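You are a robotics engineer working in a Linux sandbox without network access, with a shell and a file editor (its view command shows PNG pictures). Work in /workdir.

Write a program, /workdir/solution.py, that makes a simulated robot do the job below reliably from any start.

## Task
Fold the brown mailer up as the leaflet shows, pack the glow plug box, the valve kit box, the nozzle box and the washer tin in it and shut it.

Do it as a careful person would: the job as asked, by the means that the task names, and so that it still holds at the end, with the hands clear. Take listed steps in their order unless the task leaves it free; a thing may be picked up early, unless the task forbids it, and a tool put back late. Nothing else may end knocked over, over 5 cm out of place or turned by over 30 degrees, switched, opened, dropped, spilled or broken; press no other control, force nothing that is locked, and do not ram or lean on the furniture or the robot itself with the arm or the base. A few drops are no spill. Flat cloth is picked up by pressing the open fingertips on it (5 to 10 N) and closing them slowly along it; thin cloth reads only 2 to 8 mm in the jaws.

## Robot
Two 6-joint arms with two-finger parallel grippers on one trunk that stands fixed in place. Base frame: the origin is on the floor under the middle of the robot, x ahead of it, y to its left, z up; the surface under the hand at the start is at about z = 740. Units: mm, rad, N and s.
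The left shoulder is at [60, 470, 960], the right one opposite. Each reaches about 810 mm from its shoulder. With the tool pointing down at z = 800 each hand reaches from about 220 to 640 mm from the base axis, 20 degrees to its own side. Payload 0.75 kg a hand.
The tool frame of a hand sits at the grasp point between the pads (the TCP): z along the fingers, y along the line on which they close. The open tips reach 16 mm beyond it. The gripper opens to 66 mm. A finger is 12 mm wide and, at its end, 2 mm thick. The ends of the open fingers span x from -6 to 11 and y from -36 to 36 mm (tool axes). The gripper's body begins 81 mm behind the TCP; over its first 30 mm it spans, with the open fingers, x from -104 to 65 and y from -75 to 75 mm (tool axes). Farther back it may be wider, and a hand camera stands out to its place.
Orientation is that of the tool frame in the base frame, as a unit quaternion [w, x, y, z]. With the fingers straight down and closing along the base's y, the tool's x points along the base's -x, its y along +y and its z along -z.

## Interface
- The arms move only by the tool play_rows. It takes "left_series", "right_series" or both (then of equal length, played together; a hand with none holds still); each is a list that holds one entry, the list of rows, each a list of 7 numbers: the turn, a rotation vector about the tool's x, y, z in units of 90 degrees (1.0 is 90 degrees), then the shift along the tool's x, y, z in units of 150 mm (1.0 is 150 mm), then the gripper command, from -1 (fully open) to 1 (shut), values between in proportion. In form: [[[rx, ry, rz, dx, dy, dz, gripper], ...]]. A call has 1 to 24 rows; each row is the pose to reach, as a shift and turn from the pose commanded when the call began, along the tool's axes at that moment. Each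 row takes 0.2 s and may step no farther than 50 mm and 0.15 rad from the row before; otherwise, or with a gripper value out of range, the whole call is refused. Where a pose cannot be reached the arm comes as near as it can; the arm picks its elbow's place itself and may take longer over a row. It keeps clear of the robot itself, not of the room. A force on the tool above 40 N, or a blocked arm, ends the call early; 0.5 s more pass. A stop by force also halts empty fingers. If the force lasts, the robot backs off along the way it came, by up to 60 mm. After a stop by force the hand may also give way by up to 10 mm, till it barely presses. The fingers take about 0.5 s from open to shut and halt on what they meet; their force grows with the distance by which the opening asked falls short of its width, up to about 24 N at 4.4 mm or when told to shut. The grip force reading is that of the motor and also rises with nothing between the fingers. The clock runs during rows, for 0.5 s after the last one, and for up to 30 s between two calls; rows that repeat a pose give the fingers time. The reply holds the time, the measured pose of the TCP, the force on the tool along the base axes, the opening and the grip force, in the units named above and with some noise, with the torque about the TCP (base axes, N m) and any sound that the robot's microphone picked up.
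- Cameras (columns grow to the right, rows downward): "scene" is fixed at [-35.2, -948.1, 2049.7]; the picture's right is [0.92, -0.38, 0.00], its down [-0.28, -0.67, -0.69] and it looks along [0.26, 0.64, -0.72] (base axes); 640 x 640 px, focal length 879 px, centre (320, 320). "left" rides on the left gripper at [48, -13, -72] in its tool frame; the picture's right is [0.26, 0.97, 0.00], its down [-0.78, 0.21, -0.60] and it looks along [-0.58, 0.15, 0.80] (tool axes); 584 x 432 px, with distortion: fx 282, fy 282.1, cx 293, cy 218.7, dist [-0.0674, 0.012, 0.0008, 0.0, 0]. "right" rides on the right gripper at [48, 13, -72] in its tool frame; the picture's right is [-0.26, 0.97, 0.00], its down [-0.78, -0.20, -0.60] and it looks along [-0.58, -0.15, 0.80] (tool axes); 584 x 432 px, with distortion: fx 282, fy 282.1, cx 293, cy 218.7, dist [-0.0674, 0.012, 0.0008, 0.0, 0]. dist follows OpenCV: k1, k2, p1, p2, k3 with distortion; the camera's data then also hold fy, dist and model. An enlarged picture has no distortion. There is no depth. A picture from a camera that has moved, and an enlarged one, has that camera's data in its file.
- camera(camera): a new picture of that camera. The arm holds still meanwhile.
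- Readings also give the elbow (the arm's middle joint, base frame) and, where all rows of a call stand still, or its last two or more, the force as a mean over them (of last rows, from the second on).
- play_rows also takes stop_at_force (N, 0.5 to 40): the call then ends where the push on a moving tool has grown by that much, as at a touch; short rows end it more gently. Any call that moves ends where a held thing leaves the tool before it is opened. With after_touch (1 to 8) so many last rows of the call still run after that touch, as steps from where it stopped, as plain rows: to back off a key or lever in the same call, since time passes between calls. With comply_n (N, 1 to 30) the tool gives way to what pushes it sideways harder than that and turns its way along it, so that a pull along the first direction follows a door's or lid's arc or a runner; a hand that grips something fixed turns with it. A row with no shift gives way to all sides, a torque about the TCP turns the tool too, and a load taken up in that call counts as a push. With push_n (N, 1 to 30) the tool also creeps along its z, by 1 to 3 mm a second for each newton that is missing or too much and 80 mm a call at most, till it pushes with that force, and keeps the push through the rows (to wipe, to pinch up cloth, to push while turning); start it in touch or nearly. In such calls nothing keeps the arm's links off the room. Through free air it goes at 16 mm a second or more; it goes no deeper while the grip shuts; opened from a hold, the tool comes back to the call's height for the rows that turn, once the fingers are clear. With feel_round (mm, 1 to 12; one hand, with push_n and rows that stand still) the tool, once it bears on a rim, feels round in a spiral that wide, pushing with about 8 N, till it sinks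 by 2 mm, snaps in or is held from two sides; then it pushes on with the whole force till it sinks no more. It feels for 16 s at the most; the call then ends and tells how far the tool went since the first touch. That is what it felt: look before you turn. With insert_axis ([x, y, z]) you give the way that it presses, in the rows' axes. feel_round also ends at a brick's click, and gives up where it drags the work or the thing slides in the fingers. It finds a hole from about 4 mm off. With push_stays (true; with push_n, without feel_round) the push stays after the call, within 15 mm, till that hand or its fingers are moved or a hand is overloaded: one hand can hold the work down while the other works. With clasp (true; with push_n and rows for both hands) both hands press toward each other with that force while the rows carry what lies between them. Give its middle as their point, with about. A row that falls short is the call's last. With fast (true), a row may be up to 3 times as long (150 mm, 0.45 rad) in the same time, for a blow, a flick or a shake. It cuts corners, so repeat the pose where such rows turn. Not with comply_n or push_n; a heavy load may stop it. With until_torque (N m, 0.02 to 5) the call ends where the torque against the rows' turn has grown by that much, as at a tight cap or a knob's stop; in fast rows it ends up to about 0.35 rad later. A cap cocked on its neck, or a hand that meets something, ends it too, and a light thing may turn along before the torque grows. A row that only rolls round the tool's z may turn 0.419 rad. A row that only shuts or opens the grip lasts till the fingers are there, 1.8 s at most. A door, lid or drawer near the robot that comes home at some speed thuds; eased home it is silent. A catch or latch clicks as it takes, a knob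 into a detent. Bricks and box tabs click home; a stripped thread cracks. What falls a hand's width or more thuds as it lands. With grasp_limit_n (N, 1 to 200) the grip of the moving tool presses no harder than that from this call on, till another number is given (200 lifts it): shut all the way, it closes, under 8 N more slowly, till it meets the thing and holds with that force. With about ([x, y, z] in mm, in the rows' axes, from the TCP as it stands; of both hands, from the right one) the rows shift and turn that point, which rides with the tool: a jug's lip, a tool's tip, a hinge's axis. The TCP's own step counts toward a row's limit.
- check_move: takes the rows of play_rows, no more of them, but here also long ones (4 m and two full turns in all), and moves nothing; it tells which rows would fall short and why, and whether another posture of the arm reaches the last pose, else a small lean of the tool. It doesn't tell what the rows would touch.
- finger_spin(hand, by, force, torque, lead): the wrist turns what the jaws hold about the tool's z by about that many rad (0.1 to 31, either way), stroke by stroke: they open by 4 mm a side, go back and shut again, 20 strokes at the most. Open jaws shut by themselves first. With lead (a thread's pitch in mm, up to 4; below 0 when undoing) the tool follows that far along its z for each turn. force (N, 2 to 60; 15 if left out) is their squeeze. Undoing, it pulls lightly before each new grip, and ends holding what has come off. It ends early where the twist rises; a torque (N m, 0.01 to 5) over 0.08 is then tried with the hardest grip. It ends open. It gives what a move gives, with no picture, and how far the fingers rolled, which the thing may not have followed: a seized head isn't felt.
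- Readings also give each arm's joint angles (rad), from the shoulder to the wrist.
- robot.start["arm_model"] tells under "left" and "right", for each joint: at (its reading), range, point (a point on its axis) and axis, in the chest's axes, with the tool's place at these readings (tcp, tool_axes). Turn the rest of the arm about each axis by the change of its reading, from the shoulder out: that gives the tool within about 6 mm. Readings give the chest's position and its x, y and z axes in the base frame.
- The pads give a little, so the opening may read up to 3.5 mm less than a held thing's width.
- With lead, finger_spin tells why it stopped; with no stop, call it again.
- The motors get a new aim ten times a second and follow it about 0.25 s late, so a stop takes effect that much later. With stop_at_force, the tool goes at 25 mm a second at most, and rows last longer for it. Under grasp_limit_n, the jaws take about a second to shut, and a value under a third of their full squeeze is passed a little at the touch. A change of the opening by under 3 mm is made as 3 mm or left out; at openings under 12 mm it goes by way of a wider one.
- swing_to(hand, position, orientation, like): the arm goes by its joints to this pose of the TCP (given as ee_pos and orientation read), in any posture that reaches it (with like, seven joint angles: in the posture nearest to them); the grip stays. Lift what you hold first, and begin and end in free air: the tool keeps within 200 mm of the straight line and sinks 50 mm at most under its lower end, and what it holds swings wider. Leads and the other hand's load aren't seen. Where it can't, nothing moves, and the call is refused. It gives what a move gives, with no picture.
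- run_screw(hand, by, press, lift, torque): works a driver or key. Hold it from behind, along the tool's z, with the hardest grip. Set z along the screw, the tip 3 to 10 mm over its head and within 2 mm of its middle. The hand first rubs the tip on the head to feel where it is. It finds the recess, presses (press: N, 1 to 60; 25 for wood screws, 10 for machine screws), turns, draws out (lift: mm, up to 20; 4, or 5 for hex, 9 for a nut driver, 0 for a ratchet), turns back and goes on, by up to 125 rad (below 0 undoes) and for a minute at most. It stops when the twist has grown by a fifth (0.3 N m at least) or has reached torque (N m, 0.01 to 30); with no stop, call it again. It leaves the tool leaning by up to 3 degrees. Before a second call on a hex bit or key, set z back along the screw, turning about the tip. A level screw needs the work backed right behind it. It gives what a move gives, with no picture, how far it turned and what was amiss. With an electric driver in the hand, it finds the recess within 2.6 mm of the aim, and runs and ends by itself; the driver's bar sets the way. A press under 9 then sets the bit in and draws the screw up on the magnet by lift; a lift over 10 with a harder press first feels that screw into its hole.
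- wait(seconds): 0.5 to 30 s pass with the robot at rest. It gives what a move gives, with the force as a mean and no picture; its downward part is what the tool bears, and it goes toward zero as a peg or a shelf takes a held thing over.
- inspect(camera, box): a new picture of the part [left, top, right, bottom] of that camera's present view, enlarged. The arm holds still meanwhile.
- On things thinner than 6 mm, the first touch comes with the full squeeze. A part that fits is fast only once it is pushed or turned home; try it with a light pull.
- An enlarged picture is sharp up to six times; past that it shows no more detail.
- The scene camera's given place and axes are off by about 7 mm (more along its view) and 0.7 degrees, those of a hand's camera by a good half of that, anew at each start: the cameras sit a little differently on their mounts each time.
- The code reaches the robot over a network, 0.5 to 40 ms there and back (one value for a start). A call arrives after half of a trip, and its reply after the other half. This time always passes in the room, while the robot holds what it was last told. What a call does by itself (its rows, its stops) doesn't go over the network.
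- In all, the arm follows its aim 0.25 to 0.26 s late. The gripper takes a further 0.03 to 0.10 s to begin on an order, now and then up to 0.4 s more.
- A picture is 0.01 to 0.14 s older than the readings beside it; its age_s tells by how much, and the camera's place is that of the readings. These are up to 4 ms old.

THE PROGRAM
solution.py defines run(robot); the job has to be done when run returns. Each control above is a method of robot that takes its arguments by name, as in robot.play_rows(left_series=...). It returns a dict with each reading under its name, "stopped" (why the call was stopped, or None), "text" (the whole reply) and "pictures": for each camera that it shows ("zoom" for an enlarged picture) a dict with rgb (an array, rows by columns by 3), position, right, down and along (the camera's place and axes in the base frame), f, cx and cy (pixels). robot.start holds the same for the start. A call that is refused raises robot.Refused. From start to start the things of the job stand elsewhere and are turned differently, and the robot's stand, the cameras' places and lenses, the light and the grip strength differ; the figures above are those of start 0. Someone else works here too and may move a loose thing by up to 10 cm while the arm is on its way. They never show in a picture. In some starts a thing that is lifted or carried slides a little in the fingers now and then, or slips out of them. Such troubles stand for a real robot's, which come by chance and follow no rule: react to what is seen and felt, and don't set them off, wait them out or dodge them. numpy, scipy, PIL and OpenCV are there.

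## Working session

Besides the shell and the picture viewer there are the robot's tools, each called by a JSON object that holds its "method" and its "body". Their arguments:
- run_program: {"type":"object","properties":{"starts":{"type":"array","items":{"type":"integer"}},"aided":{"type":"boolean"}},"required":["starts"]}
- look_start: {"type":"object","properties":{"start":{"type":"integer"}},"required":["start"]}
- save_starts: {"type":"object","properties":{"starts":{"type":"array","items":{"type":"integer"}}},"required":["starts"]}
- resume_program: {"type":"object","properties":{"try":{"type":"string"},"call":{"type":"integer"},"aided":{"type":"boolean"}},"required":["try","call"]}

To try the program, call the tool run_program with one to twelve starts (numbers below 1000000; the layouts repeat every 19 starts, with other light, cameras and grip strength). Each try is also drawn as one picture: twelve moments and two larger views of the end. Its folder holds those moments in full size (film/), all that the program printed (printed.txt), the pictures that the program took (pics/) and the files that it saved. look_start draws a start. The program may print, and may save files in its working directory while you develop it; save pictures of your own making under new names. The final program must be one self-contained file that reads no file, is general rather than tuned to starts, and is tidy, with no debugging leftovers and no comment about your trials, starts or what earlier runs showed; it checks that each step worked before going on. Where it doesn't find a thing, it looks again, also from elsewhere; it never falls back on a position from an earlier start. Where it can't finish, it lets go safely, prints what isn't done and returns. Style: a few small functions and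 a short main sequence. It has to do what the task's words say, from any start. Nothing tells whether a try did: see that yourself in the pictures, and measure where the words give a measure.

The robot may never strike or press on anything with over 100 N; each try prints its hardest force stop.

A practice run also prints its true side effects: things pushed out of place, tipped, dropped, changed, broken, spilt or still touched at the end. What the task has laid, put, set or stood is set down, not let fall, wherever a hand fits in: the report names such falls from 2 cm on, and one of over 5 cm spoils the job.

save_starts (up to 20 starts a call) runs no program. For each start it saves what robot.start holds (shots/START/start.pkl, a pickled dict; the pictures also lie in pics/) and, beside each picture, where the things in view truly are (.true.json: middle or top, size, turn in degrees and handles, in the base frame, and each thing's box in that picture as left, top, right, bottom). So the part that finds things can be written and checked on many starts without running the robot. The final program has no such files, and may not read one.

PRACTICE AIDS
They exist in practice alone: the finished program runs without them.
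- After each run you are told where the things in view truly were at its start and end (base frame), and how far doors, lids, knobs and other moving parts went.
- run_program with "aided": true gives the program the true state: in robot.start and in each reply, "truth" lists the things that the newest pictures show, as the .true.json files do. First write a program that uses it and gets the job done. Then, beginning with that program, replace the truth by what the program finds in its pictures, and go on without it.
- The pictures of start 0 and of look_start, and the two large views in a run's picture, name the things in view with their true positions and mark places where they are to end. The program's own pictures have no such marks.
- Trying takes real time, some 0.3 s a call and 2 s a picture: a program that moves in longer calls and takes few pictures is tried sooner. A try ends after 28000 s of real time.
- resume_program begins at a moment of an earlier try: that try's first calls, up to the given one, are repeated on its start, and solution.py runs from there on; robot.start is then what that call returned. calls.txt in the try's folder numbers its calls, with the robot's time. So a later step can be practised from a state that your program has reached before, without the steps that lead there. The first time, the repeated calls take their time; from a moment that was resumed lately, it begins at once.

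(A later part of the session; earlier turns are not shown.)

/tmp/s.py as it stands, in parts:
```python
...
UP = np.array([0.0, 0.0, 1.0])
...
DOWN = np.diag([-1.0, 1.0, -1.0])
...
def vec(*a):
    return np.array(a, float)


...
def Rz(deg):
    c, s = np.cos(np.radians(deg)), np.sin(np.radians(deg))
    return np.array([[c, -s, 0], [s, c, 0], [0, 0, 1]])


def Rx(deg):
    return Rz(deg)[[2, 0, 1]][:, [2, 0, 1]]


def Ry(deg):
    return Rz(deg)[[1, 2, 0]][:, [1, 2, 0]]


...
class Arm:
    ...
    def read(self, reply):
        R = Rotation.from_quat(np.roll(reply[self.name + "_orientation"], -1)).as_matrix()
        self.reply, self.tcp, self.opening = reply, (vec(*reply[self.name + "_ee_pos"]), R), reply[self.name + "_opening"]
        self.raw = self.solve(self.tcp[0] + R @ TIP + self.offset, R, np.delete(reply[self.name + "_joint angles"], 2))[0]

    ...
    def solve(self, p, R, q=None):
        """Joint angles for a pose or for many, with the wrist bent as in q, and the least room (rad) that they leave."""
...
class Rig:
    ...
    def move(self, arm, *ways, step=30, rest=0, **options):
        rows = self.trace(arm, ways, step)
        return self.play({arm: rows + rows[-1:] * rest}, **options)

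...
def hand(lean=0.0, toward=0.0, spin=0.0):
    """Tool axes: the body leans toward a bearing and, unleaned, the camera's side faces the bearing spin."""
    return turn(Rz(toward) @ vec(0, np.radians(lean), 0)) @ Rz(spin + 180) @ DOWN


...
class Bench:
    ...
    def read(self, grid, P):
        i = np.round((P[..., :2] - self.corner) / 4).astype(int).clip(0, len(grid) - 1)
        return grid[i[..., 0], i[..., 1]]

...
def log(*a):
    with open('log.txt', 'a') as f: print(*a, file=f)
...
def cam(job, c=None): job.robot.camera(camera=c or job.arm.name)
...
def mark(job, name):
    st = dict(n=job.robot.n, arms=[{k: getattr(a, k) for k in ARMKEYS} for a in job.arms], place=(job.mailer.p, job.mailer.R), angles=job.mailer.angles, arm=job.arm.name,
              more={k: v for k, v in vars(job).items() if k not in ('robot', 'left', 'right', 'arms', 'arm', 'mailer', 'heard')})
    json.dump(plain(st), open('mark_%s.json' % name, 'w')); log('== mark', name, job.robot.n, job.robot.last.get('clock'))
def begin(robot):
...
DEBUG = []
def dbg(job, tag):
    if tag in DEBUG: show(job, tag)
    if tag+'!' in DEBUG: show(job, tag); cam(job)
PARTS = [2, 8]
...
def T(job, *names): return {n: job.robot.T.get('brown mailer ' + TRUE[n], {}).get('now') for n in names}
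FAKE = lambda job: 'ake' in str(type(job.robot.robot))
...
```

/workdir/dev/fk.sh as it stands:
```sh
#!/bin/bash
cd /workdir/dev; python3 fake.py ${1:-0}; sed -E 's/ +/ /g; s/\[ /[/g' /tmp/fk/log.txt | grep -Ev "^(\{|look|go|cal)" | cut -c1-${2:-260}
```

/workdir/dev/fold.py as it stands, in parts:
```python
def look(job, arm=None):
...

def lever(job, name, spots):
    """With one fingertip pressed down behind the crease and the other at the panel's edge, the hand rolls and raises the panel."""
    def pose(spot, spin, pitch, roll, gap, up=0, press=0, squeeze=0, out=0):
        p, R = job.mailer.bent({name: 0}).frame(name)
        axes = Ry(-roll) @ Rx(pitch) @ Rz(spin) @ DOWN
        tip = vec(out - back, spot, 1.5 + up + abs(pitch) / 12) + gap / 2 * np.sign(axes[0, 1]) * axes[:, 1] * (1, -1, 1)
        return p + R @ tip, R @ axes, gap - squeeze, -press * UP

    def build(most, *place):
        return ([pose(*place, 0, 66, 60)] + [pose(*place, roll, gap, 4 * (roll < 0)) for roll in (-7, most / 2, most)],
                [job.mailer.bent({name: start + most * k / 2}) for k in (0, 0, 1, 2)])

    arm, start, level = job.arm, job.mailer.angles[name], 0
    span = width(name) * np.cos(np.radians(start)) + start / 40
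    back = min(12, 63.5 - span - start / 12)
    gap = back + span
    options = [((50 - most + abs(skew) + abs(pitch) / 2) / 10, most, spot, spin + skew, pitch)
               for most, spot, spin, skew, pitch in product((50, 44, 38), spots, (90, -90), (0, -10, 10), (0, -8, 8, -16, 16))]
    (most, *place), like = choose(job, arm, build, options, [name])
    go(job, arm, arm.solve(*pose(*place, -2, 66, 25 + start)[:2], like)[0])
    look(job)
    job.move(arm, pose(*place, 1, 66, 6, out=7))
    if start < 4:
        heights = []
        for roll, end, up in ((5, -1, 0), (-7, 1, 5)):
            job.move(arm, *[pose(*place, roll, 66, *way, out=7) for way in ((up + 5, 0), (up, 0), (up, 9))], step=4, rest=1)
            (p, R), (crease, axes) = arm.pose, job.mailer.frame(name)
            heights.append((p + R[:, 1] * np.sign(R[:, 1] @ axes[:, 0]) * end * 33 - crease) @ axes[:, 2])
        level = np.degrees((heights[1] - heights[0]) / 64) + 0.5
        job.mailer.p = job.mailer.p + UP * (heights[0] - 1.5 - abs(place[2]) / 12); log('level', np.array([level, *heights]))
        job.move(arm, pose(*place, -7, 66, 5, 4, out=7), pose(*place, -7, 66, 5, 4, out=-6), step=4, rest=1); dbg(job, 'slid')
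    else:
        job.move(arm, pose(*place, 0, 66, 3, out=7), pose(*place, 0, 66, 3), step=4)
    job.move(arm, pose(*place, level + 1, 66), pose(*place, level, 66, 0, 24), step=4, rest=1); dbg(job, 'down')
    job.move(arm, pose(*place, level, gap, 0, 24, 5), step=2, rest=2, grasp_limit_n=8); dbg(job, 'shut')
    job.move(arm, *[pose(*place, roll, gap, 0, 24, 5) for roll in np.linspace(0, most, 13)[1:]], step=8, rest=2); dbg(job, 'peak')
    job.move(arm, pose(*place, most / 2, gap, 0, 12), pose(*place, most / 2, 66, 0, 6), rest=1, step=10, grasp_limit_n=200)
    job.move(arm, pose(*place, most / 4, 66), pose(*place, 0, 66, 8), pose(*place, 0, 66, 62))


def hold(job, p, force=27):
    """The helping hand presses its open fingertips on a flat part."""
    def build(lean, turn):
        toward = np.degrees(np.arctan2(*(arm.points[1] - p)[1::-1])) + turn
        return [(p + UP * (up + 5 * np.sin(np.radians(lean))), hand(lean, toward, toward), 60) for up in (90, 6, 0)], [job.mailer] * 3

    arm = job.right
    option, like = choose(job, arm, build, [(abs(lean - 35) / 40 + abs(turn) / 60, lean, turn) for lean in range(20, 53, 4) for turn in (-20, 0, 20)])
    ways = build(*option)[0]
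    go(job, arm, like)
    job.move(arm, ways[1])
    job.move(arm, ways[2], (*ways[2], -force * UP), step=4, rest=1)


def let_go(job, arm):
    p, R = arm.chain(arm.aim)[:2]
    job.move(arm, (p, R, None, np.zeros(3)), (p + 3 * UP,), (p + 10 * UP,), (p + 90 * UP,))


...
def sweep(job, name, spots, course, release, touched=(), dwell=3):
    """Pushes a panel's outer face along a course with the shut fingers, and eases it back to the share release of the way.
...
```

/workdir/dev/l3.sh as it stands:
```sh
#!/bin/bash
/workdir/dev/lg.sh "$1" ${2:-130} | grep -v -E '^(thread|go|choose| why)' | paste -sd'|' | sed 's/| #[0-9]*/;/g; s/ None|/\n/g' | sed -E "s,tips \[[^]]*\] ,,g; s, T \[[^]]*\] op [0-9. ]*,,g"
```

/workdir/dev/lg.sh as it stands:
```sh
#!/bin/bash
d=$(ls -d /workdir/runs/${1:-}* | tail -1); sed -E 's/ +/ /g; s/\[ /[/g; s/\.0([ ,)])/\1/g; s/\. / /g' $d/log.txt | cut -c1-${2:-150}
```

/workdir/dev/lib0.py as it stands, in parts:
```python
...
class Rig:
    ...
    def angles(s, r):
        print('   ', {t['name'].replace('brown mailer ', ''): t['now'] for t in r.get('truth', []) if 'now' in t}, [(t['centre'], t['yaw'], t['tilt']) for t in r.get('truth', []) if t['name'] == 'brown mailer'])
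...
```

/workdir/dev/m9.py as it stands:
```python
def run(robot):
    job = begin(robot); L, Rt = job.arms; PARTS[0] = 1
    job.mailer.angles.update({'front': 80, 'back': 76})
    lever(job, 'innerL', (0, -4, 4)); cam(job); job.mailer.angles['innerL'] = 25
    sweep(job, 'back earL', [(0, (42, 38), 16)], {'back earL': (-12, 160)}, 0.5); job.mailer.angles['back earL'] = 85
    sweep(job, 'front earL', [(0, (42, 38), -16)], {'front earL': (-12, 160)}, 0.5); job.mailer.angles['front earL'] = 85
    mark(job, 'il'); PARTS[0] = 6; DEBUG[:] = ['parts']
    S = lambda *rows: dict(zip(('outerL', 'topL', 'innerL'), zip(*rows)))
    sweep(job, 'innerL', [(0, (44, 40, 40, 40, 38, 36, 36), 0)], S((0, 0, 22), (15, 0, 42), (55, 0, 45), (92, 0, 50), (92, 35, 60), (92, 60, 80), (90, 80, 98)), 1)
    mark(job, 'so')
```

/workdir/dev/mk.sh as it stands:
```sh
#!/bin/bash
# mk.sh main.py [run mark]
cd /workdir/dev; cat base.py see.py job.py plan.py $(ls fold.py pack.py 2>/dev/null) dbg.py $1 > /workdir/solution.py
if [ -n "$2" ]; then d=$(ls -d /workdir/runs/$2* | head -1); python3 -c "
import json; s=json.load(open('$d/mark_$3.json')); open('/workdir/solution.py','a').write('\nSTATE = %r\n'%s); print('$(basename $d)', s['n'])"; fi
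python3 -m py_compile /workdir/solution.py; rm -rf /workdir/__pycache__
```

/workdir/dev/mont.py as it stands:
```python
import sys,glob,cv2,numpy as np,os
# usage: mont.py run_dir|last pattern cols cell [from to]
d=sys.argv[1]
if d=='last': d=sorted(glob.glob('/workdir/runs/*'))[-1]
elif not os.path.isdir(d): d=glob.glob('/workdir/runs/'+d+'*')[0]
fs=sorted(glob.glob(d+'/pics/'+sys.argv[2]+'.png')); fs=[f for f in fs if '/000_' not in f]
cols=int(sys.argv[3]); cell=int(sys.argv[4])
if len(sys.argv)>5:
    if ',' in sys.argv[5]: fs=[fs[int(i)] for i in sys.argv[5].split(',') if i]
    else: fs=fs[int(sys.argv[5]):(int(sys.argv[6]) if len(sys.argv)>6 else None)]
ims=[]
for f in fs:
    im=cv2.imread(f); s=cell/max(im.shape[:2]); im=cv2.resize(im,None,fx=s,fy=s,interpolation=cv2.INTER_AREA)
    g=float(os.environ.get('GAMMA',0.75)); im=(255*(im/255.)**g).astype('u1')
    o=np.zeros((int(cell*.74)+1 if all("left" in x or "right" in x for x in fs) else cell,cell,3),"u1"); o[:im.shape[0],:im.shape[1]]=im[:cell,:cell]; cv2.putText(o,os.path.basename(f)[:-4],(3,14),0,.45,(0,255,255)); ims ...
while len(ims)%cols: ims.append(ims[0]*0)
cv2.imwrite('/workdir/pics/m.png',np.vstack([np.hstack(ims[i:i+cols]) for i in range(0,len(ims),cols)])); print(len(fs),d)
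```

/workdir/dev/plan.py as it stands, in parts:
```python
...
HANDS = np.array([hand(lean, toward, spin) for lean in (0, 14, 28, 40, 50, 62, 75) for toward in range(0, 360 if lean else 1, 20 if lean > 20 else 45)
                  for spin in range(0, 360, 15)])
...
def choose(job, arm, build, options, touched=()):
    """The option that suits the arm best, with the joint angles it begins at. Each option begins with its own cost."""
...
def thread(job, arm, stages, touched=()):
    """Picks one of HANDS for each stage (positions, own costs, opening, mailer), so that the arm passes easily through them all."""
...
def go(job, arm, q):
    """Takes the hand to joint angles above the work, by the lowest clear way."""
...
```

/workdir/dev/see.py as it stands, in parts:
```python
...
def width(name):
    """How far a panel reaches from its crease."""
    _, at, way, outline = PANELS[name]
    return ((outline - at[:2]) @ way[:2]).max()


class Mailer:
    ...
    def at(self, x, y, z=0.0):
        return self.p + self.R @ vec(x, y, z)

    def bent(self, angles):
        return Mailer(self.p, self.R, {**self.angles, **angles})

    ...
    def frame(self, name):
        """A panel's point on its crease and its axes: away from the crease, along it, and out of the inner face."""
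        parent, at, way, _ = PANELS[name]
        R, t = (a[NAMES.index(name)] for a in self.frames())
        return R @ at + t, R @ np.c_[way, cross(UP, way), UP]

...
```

{"method": "resume_program", "body": {"try": "047_start0", "call": 171, "aided": true}}

```text
start 0: the program ran to its end; ended at 381 s after 17 calls; force stops 0; side effects: mailer right inner is still touched; picture: runs/050_start0/film.png
truly, at the start (base frame, mm): brown mailer middle [368.0, 226.0, 741.0], turned -86.0 degrees; glow plug box middle [544.0, -130.0, 762.0], turned -83.0 degrees; brown mailer inside top [372.0, 227.0, 743.0], turned -86.0 degrees; valve kit box middle [478.0, -105.0, 761.0], turned -83.0 degrees; nozzle box middle [362.0, -106.0, 762.0], turned -89.0 degrees; washer tin middle [418.0, -182.0, 761.0], turned -86.0 degrees; spares board middle [452.0, -137.0, 746.0], turned -86.0 degrees; blue cloth middle [396.0, -345.0, 758.0], its own corners [[513.0, -305.0, 751.0], [476.0, -386.0, 741.0], [299.0, -335.0, 741.0], [396.0, -254.0, 748.0]], 26% lying open; brown mailer right front ear middle [294.0, 108.0, 741.0], turned to -0.0 degrees (shut 90.0, open 0.0); brown mailer right outer wall middle [376.0, 104.0, 741.0], turned to -0.0 degrees (shut 90.0, open 0.0); brown mailer right wall top middle [378.0, 72.0, 741.0], turned to 0.0 degrees (shut 90.0, open 0.0); brown mailer front wall middle [285.0, 221.0, 741.0], turned to 0.0 degrees (shut 90.0, open 0.0); brown mailer right inner wall middle [380.0, 40.0, 741.0], turned to 0.0 degrees (shut 90.0, open 0.0); brown mailer right back ear middle [456.0, 118.0, 741.0], turned to 0.0 degrees (shut 90.0, open 0.0); brown mailer back wall middle [451.0, 232.0, 741.0], turned to -0.0 degrees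 (shut 90.0, open 0.0); brown mailer left front ear middle [279.0, 335.0, 741.0], turned to -0.0 degrees (shut 90.0, open 0.0)
truly, at the end (base frame, mm): brown mailer middle [390.0, 194.0, 742.0], turned -85.0 degrees; glow plug box middle [544.0, -130.0, 762.0], turned -83.0 degrees; brown mailer inside top [394.0, 194.0, 743.0], turned -85.0 degrees; valve kit box middle [478.0, -105.0, 761.0], turned -83.0 degrees; nozzle box middle [362.0, -106.0, 762.0], turned -89.0 degrees; washer tin middle [418.0, -182.0, 761.0], turned -86.0 degrees; brown mailer right inner wall middle [406.0, 8.0, 741.0], turned to 0.3 degrees (shut 90.0, open 0.0); brown mailer right wall top middle [403.0, 39.0, 741.0], turned to -0.3 degrees (shut 90.0, open 0.0); brown mailer right outer wall middle [401.0, 72.0, 742.0], turned to -0.0 degrees (shut 90.0, open 0.0); brown mailer left inner wall middle [375.0, 380.0, 742.0], turned to 0.4 degrees (shut 90.0, open 0.0); brown mailer left wall top middle [377.0, 348.0, 742.0], turned to -0.0 degrees (shut 90.0, open 0.0); brown mailer right front ear middle [343.0, 76.0, 769.0], turned to -1.1 degrees (shut 90.0, open 0.0); brown mailer right back ear middle [458.0, 85.0, 769.0], turned to -1.0 degrees (shut 90.0, open 0.0); brown mailer left outer wall middle [380.0, 316.0, 742.0], turned to 0.0 degrees (shut 90.0, open 0.0); brown mailer left front ear middle [324.0, 302.0, 769.0], turned to -1.1 degrees (shut 90.0, open 0.0); brown mailer left back ear middle [437.0, 312.0, 769.0], turned to 3.8 degrees (shut 90.0, open 0.0)
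truly, parts that move: brown mailer right front ear turns from 90 (shut) to 0 (open) degrees: -0 at the start, -1.1 to -0 on the way, -1.1 at the end; brown mailer right outer wall turns from 90 (shut) to 0 (open) degrees: -0 at the start, -0 to -0 on the way, -0 at the end; brown mailer right wall top turns from 90 (shut) to 0 (open) degrees: 0 at the start, -0.3 to 0 on the way, -0.3 at the end; brown mailer front wall turns from 90 (shut) to 0 (open) degrees: 0 at the start, 0 to 84.9 on the way, 84.9 at the end; brown mailer right inner wall turns from 90 (shut) to 0 (open) degrees: 0 at the start, 0 to 0.3 on the way, 0.3 at the end; brown mailer right back ear turns from 90 (shut) to 0 (open) degrees: 0 at the start, -1 to 0 on the way, -1 at the end; brown mailer back wall turns from 90 (shut) to 0 (open) degrees: -0 at the start, -0 to 81.4 on the way, 81.4 at the end; brown mailer left front ear turns from 90 (shut) to 0 (open) degrees: -0 at the start, -1.1 to -0 on the way, -1.1 at the end
```

```bash
cd /workdir/dev; ./lg.sh; python3 mont.py last '*left*' 2 584 1 5
```

```text
choose 3.69 [50, 4, 100, -8]
go [0.1 -0 ] 0.8
 #172 FW=85 LBE=4 x=390 y=194 z=742 yaw=5
look 0.92 60 [-1.2 -3.2 0.8] 0.1 F=79 B=81
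level [-2.5 2.2 -1.1]
slid 371.2 tips [7.8 160.6 9.2] [-5.5 224.6 0.5] err [-0.6 13.3 0.9] F [-8.7 13.4 19.7] T [8.2 2.8 0.1] op 65.9 0.8
down 373.2 tips [6.2 159.6 3.5] [-5.6 224.3 0.1] err [-1.5 6.5 0.3] F [-0.1 2.3 32.9] T [13.7 6 0.9] op 65.9 0.2
shut 374.3 tips [5.7 164.6 3.1] [-5.3 224.1 0.1] err [-1.4 10 0 ] F [0.4 7 32.9] T [15.1 6.4 0.4] op 60.6 4.2
peak 377.9 tips [6.2 160.3 3.8] [-3.8 196.7 44.5] err [-0.3 4.8 -3.1] F [-3.7 8.4 18.8] T [-0.9 -0.6 -0.7] op 55.5 0.0
== mark lv 188 None
4 /workdir/runs/050_start0
```

View /workdir/pics/m.png

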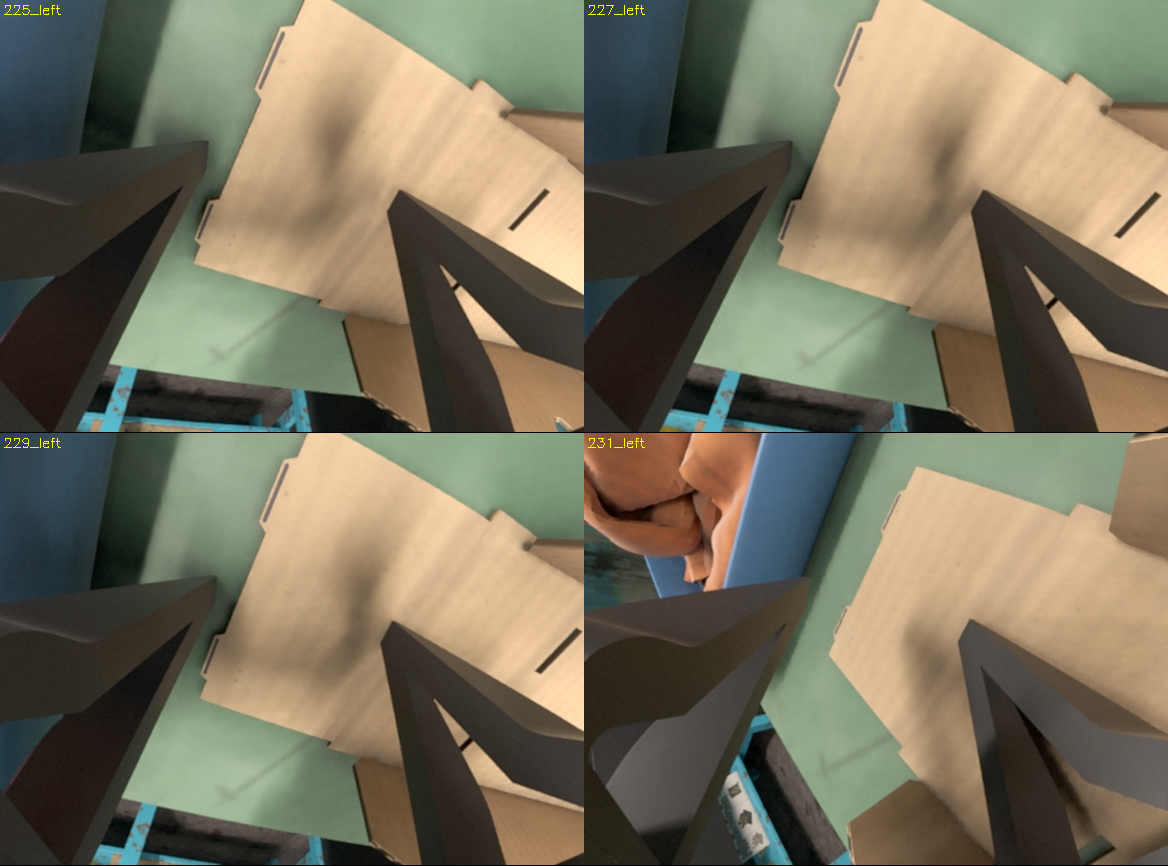

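```bash
cd /workdir/dev; python3 - <<'EOF'
s=open('fold.py').read()
a=s.index("def lever("); b=s.index("def hold(")
s=s[:a]+'''def lever(job, name, spots):
    """With one fingertip pressed down behind the crease and the other at the panel's edge, the hand rolls and raises the panel."""
    def pose(place, roll, gap=66, up=0, press=0, squeeze=0, out=0):
        (spot, spin, pitch), (p, R) = place, job.mailer.bent({name: 0}).frame(name)
        axes = Ry(-roll) @ Rx(pitch) @ Rz(spin) @ DOWN
        tip = vec(out - back, spot, 1.5 + up + abs(pitch) / 12) + gap / 2 * np.sign(axes[0, 1]) * axes[:, 1] * (1, -1, 1)
        return p + R @ (tip + fix), R @ axes, gap - squeeze, -press * UP

    def build(most, *place):
        return ([pose(place, 0, up=60)] + [pose(place, roll, gap, 4 * (roll < 0)) for roll in (-7, most / 2, most)],
                [job.mailer.bent({name: start + most * k / 2}) for k in (0, 0, 1, 2)])

    def tips():
        (p, R), (crease, axes) = arm.pose, job.mailer.bent({name: 0}).frame(name)
        return sorted(((p + s * arm.opening / 2 * R[:, 1] - crease) @ axes for s in (1, -1)), key=lambda tip: tip[0])

    def touch(roll, up, out):
        job.move(arm, (None, None, None, np.zeros(3)), *[pose(place, roll, 66, up + z, press, out=out) for z, press in ((5, 0), (0, 0), (0, 9))], step=4, rest=1)
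        return tips()

    arm, start, fix, level = job.arm, job.mailer.angles[name], np.zeros(3), 0.5
    span = width(name) * np.cos(np.radians(start)) + start / 40
    back = min(12, 62 - span - start / 12)
    gap = back + span
    options = [((50 - most + abs(skew) + abs(pitch) / 2) / 10, most, spot, spin + skew, pitch)
               for most, spot, spin, skew, pitch in product((50, 44, 38), spots, (90, -90), (0, -10, 10), (0, -8, 8, -16, 16))]
    (most, *place), like = choose(job, arm, build, options, [name])
    go(job, arm, arm.solve(*pose(place, -2, up=25 + start)[:2], like)[0])
    look(job)
    job.move(arm, pose(place, 0, up=10, out=6))
    table = touch(-7, 5, 6)[1][2] if start < 4 else None
    for _ in range(3):
        miss = touch(5, 0, 0)[0][0] + back
        if abs(miss) < 1.3 + start / 20:
            break
        fix[0] -= miss
    job.move(arm, pose(place, 3, press=24), pose(place, level, press=24), step=4, rest=1)
    for _ in range(3 * (start < 4)):
        height = tips()[1][2] - table; log('lifter', np.array([miss, level, height]))
        if 0.2 < height < 1.3:
            break
        level += 0.75 - height
        job.move(arm, pose(place, level, press=24), rest=1)
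    job.move(arm, pose(place, level, gap, 0, 24, 7), step=2, rest=3, grasp_limit_n=8); dbg(job, 'shut')
    job.move(arm, *[pose(place, roll, gap, 0, 24, 7) for roll in np.linspace(0, most, 13)[1:]], step=8, rest=2); dbg(job, 'peak')
    job.move(arm, pose(place, most / 2, gap, 0, 12), pose(place, most / 2, press=6), rest=1, step=10, grasp_limit_n=200)
    job.move(arm, pose(place, most / 4), pose(place, 0, up=8), pose(place, 0, up=62))


'''+s[b:]
open('fold.py','w').write(s)
EOF
python3 - <<'EOF'
s=open('/workdir/dev/m9.py').read()
s=s.replace("PARTS[0] = 1\n","PARTS[0] = 1; DEBUG[:] = ['shut', 'peak!']\n").replace("job.mailer.angles['innerL'] = 25\n","job.mailer.angles['innerL'] = 25\n    if not FAKE(job) and (T(job, 'innerL')['innerL'] or 0) < 12: return\n")
open('/workdir/dev/m9.py','w').write(s)
EOF
./mk.sh m9.py 047 fw; ./fk.sh 0 200| grep -E 'choose|ok|FAIL|lifter'
```

```text
047_start0 171
ok 0 36 calls 7 pics 109 s
choose 3.57 [50, 4, 100, -8]
lifter [0.1 0.5 3.5]
lifter [0.1 -2.2 0.4]
```

{"method": "resume_program", "body": {"try": "047_start0", "call": 171, "aided": true}}

```text
start 0: the program ran to its end; ended at 472 s after 53 calls; force stops 0; side effects: mailer right inner is still touched; mailer left inner is still touched; picture: runs/051_start0/film.png
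truly, at the start (base frame, mm): brown mailer middle [368.0, 226.0, 741.0], turned -86.0 degrees; glow plug box middle [544.0, -130.0, 762.0], turned -83.0 degrees; brown mailer inside top [372.0, 227.0, 743.0], turned -86.0 degrees; valve kit box middle [478.0, -105.0, 761.0], turned -83.0 degrees; nozzle box middle [362.0, -106.0, 762.0], turned -89.0 degrees; washer tin middle [418.0, -182.0, 761.0], turned -86.0 degrees; spares board middle [452.0, -137.0, 746.0], turned -86.0 degrees; blue cloth middle [396.0, -345.0, 758.0], its own corners [[513.0, -305.0, 751.0], [476.0, -386.0, 741.0], [299.0, -335.0, 741.0], [396.0, -254.0, 748.0]], 26% lying open; brown mailer right front ear middle [294.0, 108.0, 741.0], turned to -0.0 degrees (shut 90.0, open 0.0); brown mailer right outer wall middle [376.0, 104.0, 741.0], turned to -0.0 degrees (shut 90.0, open 0.0); brown mailer right wall top middle [378.0, 72.0, 741.0], turned to 0.0 degrees (shut 90.0, open 0.0); brown mailer front wall middle [285.0, 221.0, 741.0], turned to 0.0 degrees (shut 90.0, open 0.0); brown mailer right inner wall middle [380.0, 40.0, 741.0], turned to 0.0 degrees (shut 90.0, open 0.0); brown mailer right back ear middle [456.0, 118.0, 741.0], turned to 0.0 degrees (shut 90.0, open 0.0); brown mailer back wall middle [451.0, 232.0, 741.0], turned to -0.0 degrees (shut 90.0, open 0.0); brown mailer left front ear middle [279.0, 335.0, 741.0], turned to -0.0 degrees (shut 90.0, open 0.0)
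truly, at the end (base frame, mm): brown mailer middle [400.0, 171.0, 741.0], turned -86.0 degrees; glow plug box middle [544.0, -130.0, 762.0], turned -83.0 degrees; brown mailer inside top [404.0, 171.0, 743.0], turned -86.0 degrees; valve kit box middle [478.0, -105.0, 761.0], turned -83.0 degrees; nozzle box middle [362.0, -106.0, 762.0], turned -89.0 degrees; washer tin middle [418.0, -182.0, 761.0], turned -86.0 degrees; brown mailer left wall top middle [394.0, 242.0, 799.0], turned to 8.6 degrees (shut 90.0, open 0.0); brown mailer right wall top middle [411.0, 16.0, 742.0], turned to -0.0 degrees (shut 90.0, open 0.0); brown mailer right inner wall middle [414.0, -15.0, 742.0], turned to 0.0 degrees (shut 90.0, open 0.0); brown mailer left inner wall middle [396.0, 217.0, 818.0], turned to 27.8 degrees (shut 90.0, open 0.0); brown mailer left outer wall middle [393.0, 254.0, 769.0], turned to 109.7 degrees (shut 90.0, open 0.0); brown mailer right outer wall middle [409.0, 48.0, 742.0], turned to 0.0 degrees (shut 90.0, open 0.0); brown mailer left front ear middle [338.0, 236.0, 772.0], turned to 146.3 degrees (shut 90.0, open 0.0); brown mailer left back ear middle [450.0, 245.0, 772.0], turned to 144.7 degrees (shut 90.0, open 0.0); brown mailer right front ear middle [341.0, 52.0, 766.0], turned to -0.4 degrees (shut 90.0, open 0.0); brown mailer right back ear middle [476.0, 63.0, 765.0], turned to -0.5 degrees (shut 90.0, open 0.0)
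truly, parts that move: brown mailer right front ear turns from 90 (shut) to 0 (open) degrees: -0 at the start, -1.1 to -0 on the way, -0.4 at the end; brown mailer right outer wall turns from 90 (shut) to 0 (open) degrees: -0 at the start, -0 to 2.5 on the way, 0 at the end; brown mailer right wall top turns from 90 (shut) to 0 (open) degrees: 0 at the start, -0.3 to 6.9 on the way, -0 at the end; brown mailer front wall turns from 90 (shut) to 0 (open) degrees: 0 at the start, 0 to 84.9 on the way, 78 at the end; brown mailer right inner wall turns from 90 (shut) to 0 (open) degrees: 0 at the start, 0 to 3.5 on the way, 0 at the end; brown mailer right back ear turns from 90 (shut) to 0 (open) degrees: 0 at the start, -1.2 to 0 on the way, -0.5 at the end; brown mailer back wall turns from 90 (shut) to 0 (open) degrees: -0 at the start, -0 to 81.4 on the way, 74.3 at the end; brown mailer left front ear turns from 90 (shut) to 0 (open) degrees: -0 at the start, -1.1 to 150.7 on the way, 146.3 at the end
```

```bash
cd /workdir/dev; ./l3.sh; python3 mont.py last '*zoom*' 6 260 2 8
```

```text
 #172 FW=85 x=390 y=194 z=742 yaw=5; LBE=4|look 0.94 61 [-0.9 -3.1 0.8] 0.1 F=79 B=81|lifter [-0.9 0.5 1.6]|lifter [-0.9 -0.4 0.3]|shut 375.1 [-5 216.9 0.8] err [-0.6 1.1 -0.9] F [0.2 1.3 10.4]; LIW=51 LWT=5|peak 378.4 [-4 193.2 46.9] err [0 -1.1 -1.3] F [-3.9 5.6 20.4]; LIW=23 LWT=1|look 0.76 168 [1 0.3 0.5] 0.8 F=83 B=82 I=25; LBE=102; LBE=154 BW=74|peak 414.2 [36.6 58.8 16.6] err [-2 0.5 -0.3] F [1.5 0.4 -5.6]; LBE=89|look 0.82 152 [1 1.9 0.4] -0.7 F=85 B=74 BE=87 I=23; FW=82 LFE=120; FW=78 LFE=150|peak 439.8 [-36.5 60.2 17.5] err [2.1 1 1.5] F [-3.7 2 3.3]; LFE=86|== mark il 206 444.3|look 0.79 199 [-1.9 -1.7 -0.5] -0.2 F=77 B=73 FE=86 BE=87 I=23; LIW=42 LWT=7 LOW=4| 456.9 [0.2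 198.4 45.8] err [0.1 2.5 -0.1] F [-5 1.2 2.1]; RIW=4 RWT=4 ROW=2 LIW=29 LWT=4 LOW=46 z=765 tilt=10| 458.8 [1.5 133.4 93.3] err [1.5 3.6 0.8] F [1.4 2.4 -3.9]| TXT 215 461.6 ['stopped in row 11 (left hand): the arm was blocked (hand on something outside); the commanded pose is now the mea; RWT=7 LIW=39 LWT=7 LOW=49 x=411 y=190 z=770 yaw=-1 tilt=12| 461.6 [37.7 126.4 102.7] err [0 0 0.] F [7.6 -0.8 -2 ]; RIW=-0 RWT=1 LIW=25 LWT=3 LOW=104 LFE=150 LBE=147 x=399 y=176 z=749 yaw=4 tilt=4| 464.6 [6.7 63.2 73.6] err [6.7 9.4 10.2] F [-5.9 12.7 3.4]; ROW=0 LWT=10 LOW=108 LBE=150 y=171 z=741 tilt=0| 466.5 [8.2 57 59.6] err [8.1 -4.7 19.3] F [-4.5 6.3 17.9]; LFE=146 LBE=145| 468.5 [8.5 62.7 55.7] err [8.5 -16.9 28.5] F [2.3 -6.1 15.7]; LIW=28|peak 472 [8.1 66.2 53.1] err [8 -13.4 25.9] F [0.9 -3.3 14.1]|== mark so 224 None
6 /workdir/runs/051_start0
```

View /workdir/pics/m.png

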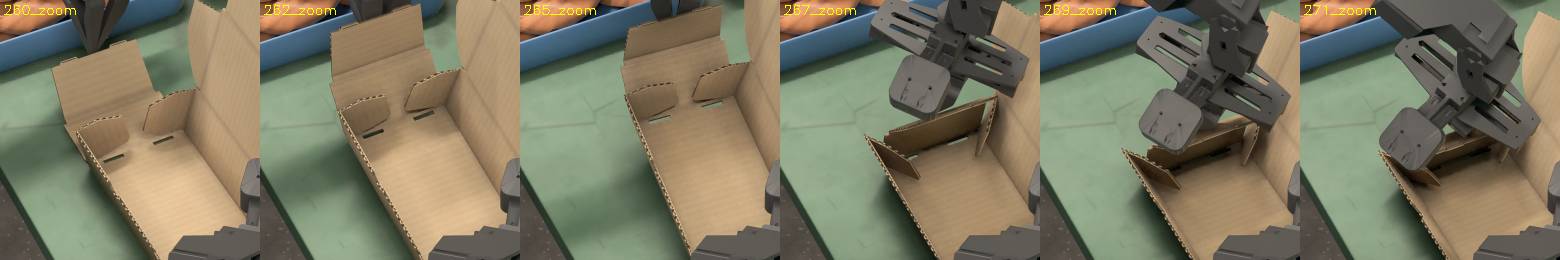

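```bash
cd /workdir/dev; python3 - <<'EOF'
s=open('fold.py').read()
a=s.index("def hold("); b=s.index("def let_go(")
s=s[:a]+'''def hold(job, spots, force=27):
    """The helping hand presses its open fingertips on a flat part. Spots are (cost, x, y)."""
    def build(x, y, lean, turn):
        p = job.mailer.at(x, y, 3 + 5 * np.sin(np.radians(lean)))
        toward = np.degrees(np.arctan2(*(arm.points[1] - p)[1::-1])) + turn
        return [(p + UP * up, hand(lean, toward, toward), 60) for up in (90, 6, 0)], [job.mailer] * 3

    arm = job.right
    option, like = choose(job, arm, build, [(own + abs(lean - 38) / 40 + abs(turn) / 60, x, y, lean, turn)
                                            for own, x, y in spots for lean in range(20, 53, 4) for turn in range(-40, 41, 10)])
    ways = build(*option)[0]
    go(job, arm, like)
    job.move(arm, ways[1])
    job.move(arm, ways[2], (*ways[2], -force * UP), step=4, rest=1)


'''+s[b:]
open('fold.py','w').write(s)
EOF
cat > m9.py <<'EOF'
def run(robot):
    job = begin(robot); L, Rt = job.arms; PARTS[0] = 1; DEBUG[:] = ['peak!']
    job.mailer.angles.update({'front': 80, 'back': 76})
    for rest in (23, 36):
        lever(job, 'innerL', (0, -4, 4)); cam(job); job.mailer.angles['innerL'] = rest
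    sweep(job, 'back earL', [(0, (42, 38), 16)], {'back earL': (-12, 160)}, 0.5); job.mailer.angles['back earL'] = 85
    sweep(job, 'front earL', [(0, (42, 38), -16)], {'front earL': (-12, 160)}, 0.5); job.mailer.angles['front earL'] = 85
    let_go(job, Rt); hold(job, [(0, x, -62) for x in (-10, 0, 10, 20)])
    mark(job, 'il'); PARTS[0] = 6; DEBUG[:] = ['parts']
    S = lambda *rows: dict(zip(('outerL', 'topL', 'innerL'), zip(*rows)))
    sweep(job, 'innerL', [(0, (44, 42, 44, 44, 44, 42, 40), 0)], S((0, 0, 32), (15, 3, 52), (52, 4, 55), (88, 6, 62), (90, 30, 75), (90, 55, 88), (90, 78, 100)), 1)
    mark(job, 'so')
EOF
./mk.sh m9.py 047 fw; ./fk.sh 0 300| grep -E 'choose|ok|FAIL|why|thread' | cut -c1-300
```

```text
047_start0 171
0 FAILED Failed('the right hand has no way to get there') [('run', 1002), ('hold', 768), ('choose', 657)]
choose 3.57 [50, 4, 100, -8]
choose 3.26 [44, 4, 100, -8]
thread 2.54 [(0.6, 40, 36, 101), (0.2, 40, 56, 116), (0.1, 40, 76, 146), (0.0, 40, 96, 161), (0.0, 40, 96, 146), (0.1, 40, 96, 116), (0.3, 50, 96, 116), (0.3, 50, 96, 101)]
thread 2.15 [(1.1, 40, 96, 130), (0.6, 40, 96, 130), (0.1, 40, 96, 145), (0.0, 40, 76, 115), (0.1, 40, 76, 115), (0.0, 40, 76, 115), (0.0, 40, 76, 115), (0.0, 40, 76, 115)]
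choose 6 None
 why (-10, -62, 36, 0) ['', 'front/f=6.4', 'front/f=8.8']
 why (-10, -62, 40, 0) ['', 'front/f=7.5', 'front/f=8.3']
```

```bash
cd /workdir/dev; python3 - <<'EOF'
s=open('fold.py').read()
a=s.index("def hold("); b=s.index("def let_go(")
s=s[:a]+'''def hold(job, x, y, force=27):
    """The helping hand presses its shut fingers on a flat part, leaning away from the work."""
    arm = job.right
    p = job.mailer.at(x, y, 3) + UP * (np.abs(HANDS[:, 2]) @ (5, 2.4, 0))[:, None]
    own = 1 + HANDS[..., 2] @ job.mailer.R[:, 1] * np.sign(y)
    cost, (_, R), like = thread(job, arm, [(p + UP * up, own, 0, job.mailer) for up in (80, 0)])
    p = job.mailer.at(x, y, 3 + np.abs(R[2]) @ (5, 2.4, 0))
    go(job, arm, arm.solve(p + 80 * UP, R, like)[0])
    job.move(arm, (None, None, 0), (), (), (p + 6 * UP,), step=20)
    job.move(arm, (p,), (p, R, 0, -force * UP), step=4, rest=1)


'''+s[b:]
open('fold.py','w').write(s)
EOF
sed -i 's/hold(job, \[.*/hold(job, 0, -62)/' m9.py; ./mk.sh m9.py 047 fw; ./fk.sh 0 300| grep -E 'ok|FAIL|why|thread' | cut -c1-300 | sed '2,3d'
```

```text
047_start0 171
ok 0 51 calls 10 pics 142 s
thread 1.94 [(0.6, 50, -104, 26), (1.1, 40, -105, 41)]
thread 2.82 [(1.5, 14, -6, 26), (0.6, 28, 56, 56), (0.0, 40, 56, 71), (0.0, 28, 56, 56), (0.0, 14, 40, 41), (0.0, 14, 40, 41), (0.0, 0, -127, 26), (0.0, 0, -127, 26), (0.0, 14, -95, 11), (0.0, 28, -105, -4)]
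```

{"method": "resume_program", "body": {"try": "047_start0", "call": 171, "aided": true}}

```text
start 0: the program ran to its end; ended at 507 s after 70 calls; force stops 0; side effects: mailer is still touched; mailer right front ear is still touched; picture: runs/052_start0/film.png
truly, at the start (base frame, mm): brown mailer middle [368.0, 226.0, 741.0], turned -86.0 degrees; glow plug box middle [544.0, -130.0, 762.0], turned -83.0 degrees; brown mailer inside top [372.0, 227.0, 743.0], turned -86.0 degrees; valve kit box middle [478.0, -105.0, 761.0], turned -83.0 degrees; nozzle box middle [362.0, -106.0, 762.0], turned -89.0 degrees; washer tin middle [418.0, -182.0, 761.0], turned -86.0 degrees; spares board middle [452.0, -137.0, 746.0], turned -86.0 degrees; blue cloth middle [396.0, -345.0, 758.0], its own corners [[513.0, -305.0, 751.0], [476.0, -386.0, 741.0], [299.0, -335.0, 741.0], [396.0, -254.0, 748.0]], 26% lying open; brown mailer right front ear middle [294.0, 108.0, 741.0], turned to -0.0 degrees (shut 90.0, open 0.0); brown mailer right outer wall middle [376.0, 104.0, 741.0], turned to -0.0 degrees (shut 90.0, open 0.0); brown mailer right wall top middle [378.0, 72.0, 741.0], turned to 0.0 degrees (shut 90.0, open 0.0); brown mailer front wall middle [285.0, 221.0, 741.0], turned to 0.0 degrees (shut 90.0, open 0.0); brown mailer right inner wall middle [380.0, 40.0, 741.0], turned to 0.0 degrees (shut 90.0, open 0.0); brown mailer right back ear middle [456.0, 118.0, 741.0], turned to 0.0 degrees (shut 90.0, open 0.0); brown mailer back wall middle [451.0, 232.0, 741.0], turned to -0.0 degrees (shut 90.0, open 0.0); brown mailer left front ear middle [279.0, 335.0, 741.0], turned to -0.0 degrees (shut 90.0, open 0.0)
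truly, at the end (base frame, mm): brown mailer middle [395.0, 199.0, 745.0], turned -86.0 degrees; glow plug box middle [544.0, -130.0, 762.0], turned -83.0 degrees; brown mailer inside top [399.0, 199.0, 747.0], turned -86.0 degrees; valve kit box middle [478.0, -105.0, 761.0], turned -83.0 degrees; nozzle box middle [362.0, -106.0, 762.0], turned -89.0 degrees; washer tin middle [418.0, -182.0, 761.0], turned -86.0 degrees; brown mailer left front ear middle [348.0, 285.0, 783.0], turned to 87.2 degrees (shut 90.0, open 0.0); brown mailer left back ear middle [427.0, 290.0, 782.0], turned to 90.1 degrees (shut 90.0, open 0.0); brown mailer right outer wall middle [404.0, 77.0, 741.0], turned to 2.3 degrees (shut 90.0, open 0.0); brown mailer left outer wall middle [385.0, 321.0, 750.0], turned to -0.7 degrees (shut 90.0, open 0.0); brown mailer right front ear middle [340.0, 80.0, 767.0], turned to -1.4 degrees (shut 90.0, open 0.0); brown mailer right back ear middle [465.0, 89.0, 767.0], turned to -1.0 degrees (shut 90.0, open 0.0); brown mailer right wall top middle [406.0, 45.0, 742.0], turned to 0.3 degrees (shut 90.0, open 0.0); brown mailer front wall middle [332.0, 193.0, 772.0], turned to 71.3 degrees (shut 90.0, open 0.0); brown mailer left wall top middle [383.0, 353.0, 751.0], turned to -0.7 degrees (shut 90.0, open 0.0); brown mailer back wall middle [457.0, 202.0, 773.0], turned to 73.8 degrees (shut 90.0, open 0.0)
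truly, parts that move: brown mailer right front ear turns from 90 (shut) to 0 (open) degrees: -0 at the start, -1.4 to -0 on the way, -1.4 at the end; brown mailer right outer wall turns from 90 (shut) to 0 (open) degrees: -0 at the start, -0 to 2.4 on the way, 2.3 at the end; brown mailer right wall top turns from 90 (shut) to 0 (open) degrees: 0 at the start, -0.3 to 0.3 on the way, 0.3 at the end; brown mailer front wall turns from 90 (shut) to 0 (open) degrees: 0 at the start, 0 to 84.9 on the way, 71.3 at the end; brown mailer right inner wall turns from 90 (shut) to 0 (open) degrees: 0 at the start, 0 to 0.3 on the way, 0.2 at the end; brown mailer right back ear turns from 90 (shut) to 0 (open) degrees: 0 at the start, -1 to 0 on the way, -1 at the end; brown mailer back wall turns from 90 (shut) to 0 (open) degrees: -0 at the start, -0 to 81.4 on the way, 73.8 at the end; brown mailer left front ear turns from 90 (shut) to 0 (open) degrees: -0 at the start, -1.1 to 152.8 on the way, 87.2 at the end
```

```bash
cd /workdir/dev; ./l3.sh; python3 mont.py last '*zoom*' 6 260 2 8
```

```text
 #172 FW=85 x=390 y=194 z=742 yaw=5; LBE=4|look 0.91 59 [-1.1 -3.1 0.8] 0.1 F=79 B=81|lifter [-0.6 0.5 1.5]|lifter [-0.6 -0.2 0.9]; LIW=52 LWT=4|peak 378.4 [-4.1 193.5 46.6] err [-0.3 -0.4 -1.2] F [-4.4 5.4 20.7]; LIW=22 LWT=0|look 0.92 69 [0.1 -0.6 -0.8] -0.1 F=79 B=80 I=21; LIW=73 LWT=8|peak 394.7 [-1.1 189.5 39.6] err [2.3 -4 -1.1] F [-1.5 3.2 19.2]; LIW=35 LWT=1|look 0.73 163 [2.1 0.5 1.3] 0.2 F=81 B=82 I=35; LBE=73; LBE=157 BW=74|peak 431.3 [37.7 60 16.9] err [-1.2 -0.5 0 ] F [-5.6 3.2 3.2]; LBE=90|look 0.68 196 [0.4 3.5 -0.3] 0.9 F=83 B=76 BE=88 I=36; LFE=119; FW=79 LFE=152|peak 458.5 [-37.2 59.8 17.9] err [2 0.5 1.5] F [-3.4 0.5 4.3]; LFE=87; ROW=2 FW=72 x=394 y=198 z=745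 tilt=2|== mark il 223 478.5|look 0.38 51 [0.1 -2.4 0.6] 0.5 F=75 B=76 FE=85 BE=88 I=37; LIW=39 LOW=-4; LIW=54 LWT=6 LOW=7| 493.5 [-1.9 186.2 51.4] err [-1.9 1.8 0.4] F [-7 0.4 2.4]; LIW=36 LOW=-1| 495.4 [-1.4 126.7 92.3] err [-1.4 -0 0.7] F [7.2 -1.2 -3 ]| 498.2 [0.1 57.7 85.5] err [0 -2.2 0.9] F [-6.4 4 0.6]| 500.1 [-0.4 50.4 56.3] err [-0.5 -0.1 -0.2] F [0.9 -0.7 3.3]; LWT=-1| 502.1 [0.1 61.6 33.7] err [-0 -0.4 0.9] F [-4.3 4.3 1.3]| 503.8 [-0.4 80.3 23 ] err [-0.5 -0.3 0.4] F [-3.2 5 2.3]|peak 507.4 [0 80.6 23.1] err [-0.1 -0.1 0.5] F [-3.9 5.2 2.6]|== mark so 241 None
6 /workdir/runs/052_start0
```

View /workdir/pics/m.png

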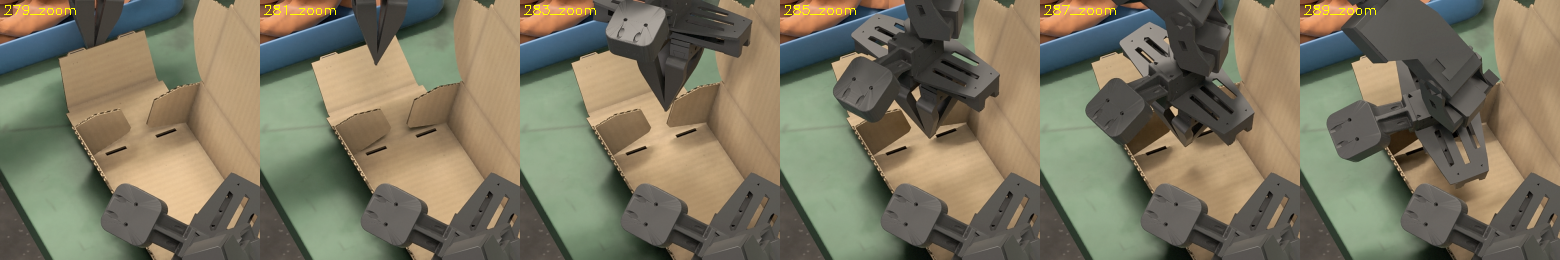

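```bash
cd /workdir/dev; sed -i 's/^    job.move(arm, (None, None, 0), (), (), (p + 6 \* UP,), step=20)/    look(job, arm)\n    p = job.mailer.at(x, y, 3 + np.abs(R[2]) @ (5, 2.4, 0))\n&/' fold.py
cat > m10.py <<'EOF'
def run(robot):
    job = begin(robot); L, Rt = job.arms
    job.mailer.angles.update({'front': 76, 'back': 74})
    let_go(job, Rt); hold(job, 5, -45)
    mark(job, 'il'); PARTS[0] = 6; DEBUG[:] = ['parts']
    S = lambda *rows: dict(zip(('outerL', 'topL', 'innerL'), zip(*rows)))
    sweep(job, 'innerL', [(0, (40, 36, 38, 42, 44, 44, 42, 40), 0)], S((0, 0, 32), (8, 7, 66), (32, 6, 62), (60, 6, 60), (88, 6, 64), (90, 30, 75), (90, 55, 88), (90, 78, 100)), 1)
    mark(job, 'so')
EOF
./mk.sh m10.py 052 il; ./fk.sh 0 300| grep -E 'ok|FAIL|why|thread' | cut -c1-300
```

```text
052_start0 223
ok 0 16 calls 3 pics 47 s
thread 3.2 [(0.8, 50, -105, 40), (2.4, 50, -105, 25)]
thread 2.73 [(1.6, 14, -6, 25), (0.4, 28, 54, 55), (0.0, 28, 75, 70), (0.0, 28, 75, 70), (0.0, 28, 75, 70), (0.0, 28, 75, 70), (0.0, 14, 85, 55), (0.0, 0, -97, 40), (0.0, 14, -95, 25), (0.0, 28, -105, -5)]
```

{"method": "resume_program", "body": {"try": "052_start0", "call": 223, "aided": true}}

```text
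start 0: the program ran to its end; ended at 529 s after 26 calls; force stops 0; side effects: mailer is still touched; picture: runs/053_start0/film.png
truly, at the start (base frame, mm): brown mailer middle [368.0, 226.0, 741.0], turned -86.0 degrees; glow plug box middle [544.0, -130.0, 762.0], turned -83.0 degrees; brown mailer inside top [372.0, 227.0, 743.0], turned -86.0 degrees; valve kit box middle [478.0, -105.0, 761.0], turned -83.0 degrees; nozzle box middle [362.0, -106.0, 762.0], turned -89.0 degrees; washer tin middle [418.0, -182.0, 761.0], turned -86.0 degrees; spares board middle [452.0, -137.0, 746.0], turned -86.0 degrees; blue cloth middle [396.0, -345.0, 758.0], its own corners [[513.0, -305.0, 751.0], [476.0, -386.0, 741.0], [299.0, -335.0, 741.0], [396.0, -254.0, 748.0]], 26% lying open; brown mailer right front ear middle [294.0, 108.0, 741.0], turned to -0.0 degrees (shut 90.0, open 0.0); brown mailer right outer wall middle [376.0, 104.0, 741.0], turned to -0.0 degrees (shut 90.0, open 0.0); brown mailer right wall top middle [378.0, 72.0, 741.0], turned to 0.0 degrees (shut 90.0, open 0.0); brown mailer front wall middle [285.0, 221.0, 741.0], turned to 0.0 degrees (shut 90.0, open 0.0); brown mailer right inner wall middle [380.0, 40.0, 741.0], turned to 0.0 degrees (shut 90.0, open 0.0); brown mailer right back ear middle [456.0, 118.0, 741.0], turned to 0.0 degrees (shut 90.0, open 0.0); brown mailer back wall middle [451.0, 232.0, 741.0], turned to -0.0 degrees (shut 90.0, open 0.0); brown mailer left front ear middle [279.0, 335.0, 741.0], turned to -0.0 degrees (shut 90.0, open 0.0)
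truly, at the end (base frame, mm): brown mailer middle [396.0, 200.0, 741.0], turned -86.0 degrees; glow plug box middle [544.0, -130.0, 762.0], turned -83.0 degrees; brown mailer inside top [400.0, 201.0, 743.0], turned -86.0 degrees; valve kit box middle [478.0, -105.0, 761.0], turned -83.0 degrees; nozzle box middle [362.0, -106.0, 762.0], turned -89.0 degrees; washer tin middle [418.0, -182.0, 761.0], turned -86.0 degrees; brown mailer left front ear middle [349.0, 288.0, 775.0], turned to 87.2 degrees (shut 90.0, open 0.0); brown mailer left back ear middle [428.0, 293.0, 775.0], turned to 90.1 degrees (shut 90.0, open 0.0); brown mailer left outer wall middle [386.0, 322.0, 742.0], turned to 0.2 degrees (shut 90.0, open 0.0); brown mailer right outer wall middle [405.0, 78.0, 742.0], turned to 0.6 degrees (shut 90.0, open 0.0); brown mailer front wall middle [333.0, 195.0, 769.0], turned to 71.6 degrees (shut 90.0, open 0.0); brown mailer right front ear middle [341.0, 82.0, 768.0], turned to -0.8 degrees (shut 90.0, open 0.0); brown mailer back wall middle [458.0, 205.0, 770.0], turned to 73.7 degrees (shut 90.0, open 0.0); brown mailer right back ear middle [466.0, 92.0, 768.0], turned to -1.0 degrees (shut 90.0, open 0.0); brown mailer left wall top middle [384.0, 355.0, 742.0], turned to -0.6 degrees (shut 90.0, open 0.0); brown mailer right wall top middle [407.0, 46.0, 742.0], turned to 0.3 degrees (shut 90.0, open 0.0)
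truly, parts that move: brown mailer right front ear turns from 90 (shut) to 0 (open) degrees: -0 at the start, -1.1 to -0 on the way, -0.8 at the end; brown mailer right outer wall turns from 90 (shut) to 0 (open) degrees: -0 at the start, -0 to 2.4 on the way, 0.6 at the end; brown mailer right wall top turns from 90 (shut) to 0 (open) degrees: 0 at the start, -0.3 to 0.3 on the way, 0.3 at the end; brown mailer front wall turns from 90 (shut) to 0 (open) degrees: 0 at the start, 0 to 84.9 on the way, 71.6 at the end; brown mailer right inner wall turns from 90 (shut) to 0 (open) degrees: 0 at the start, 0 to 0.3 on the way, 0.2 at the end; brown mailer right back ear turns from 90 (shut) to 0 (open) degrees: 0 at the start, -1 to 0 on the way, -1 at the end; brown mailer back wall turns from 90 (shut) to 0 (open) degrees: -0 at the start, -0 to 81.4 on the way, 73.7 at the end; brown mailer left front ear turns from 90 (shut) to 0 (open) degrees: -0 at the start, -1.1 to 152.8 on the way, 87.2 at the end
```

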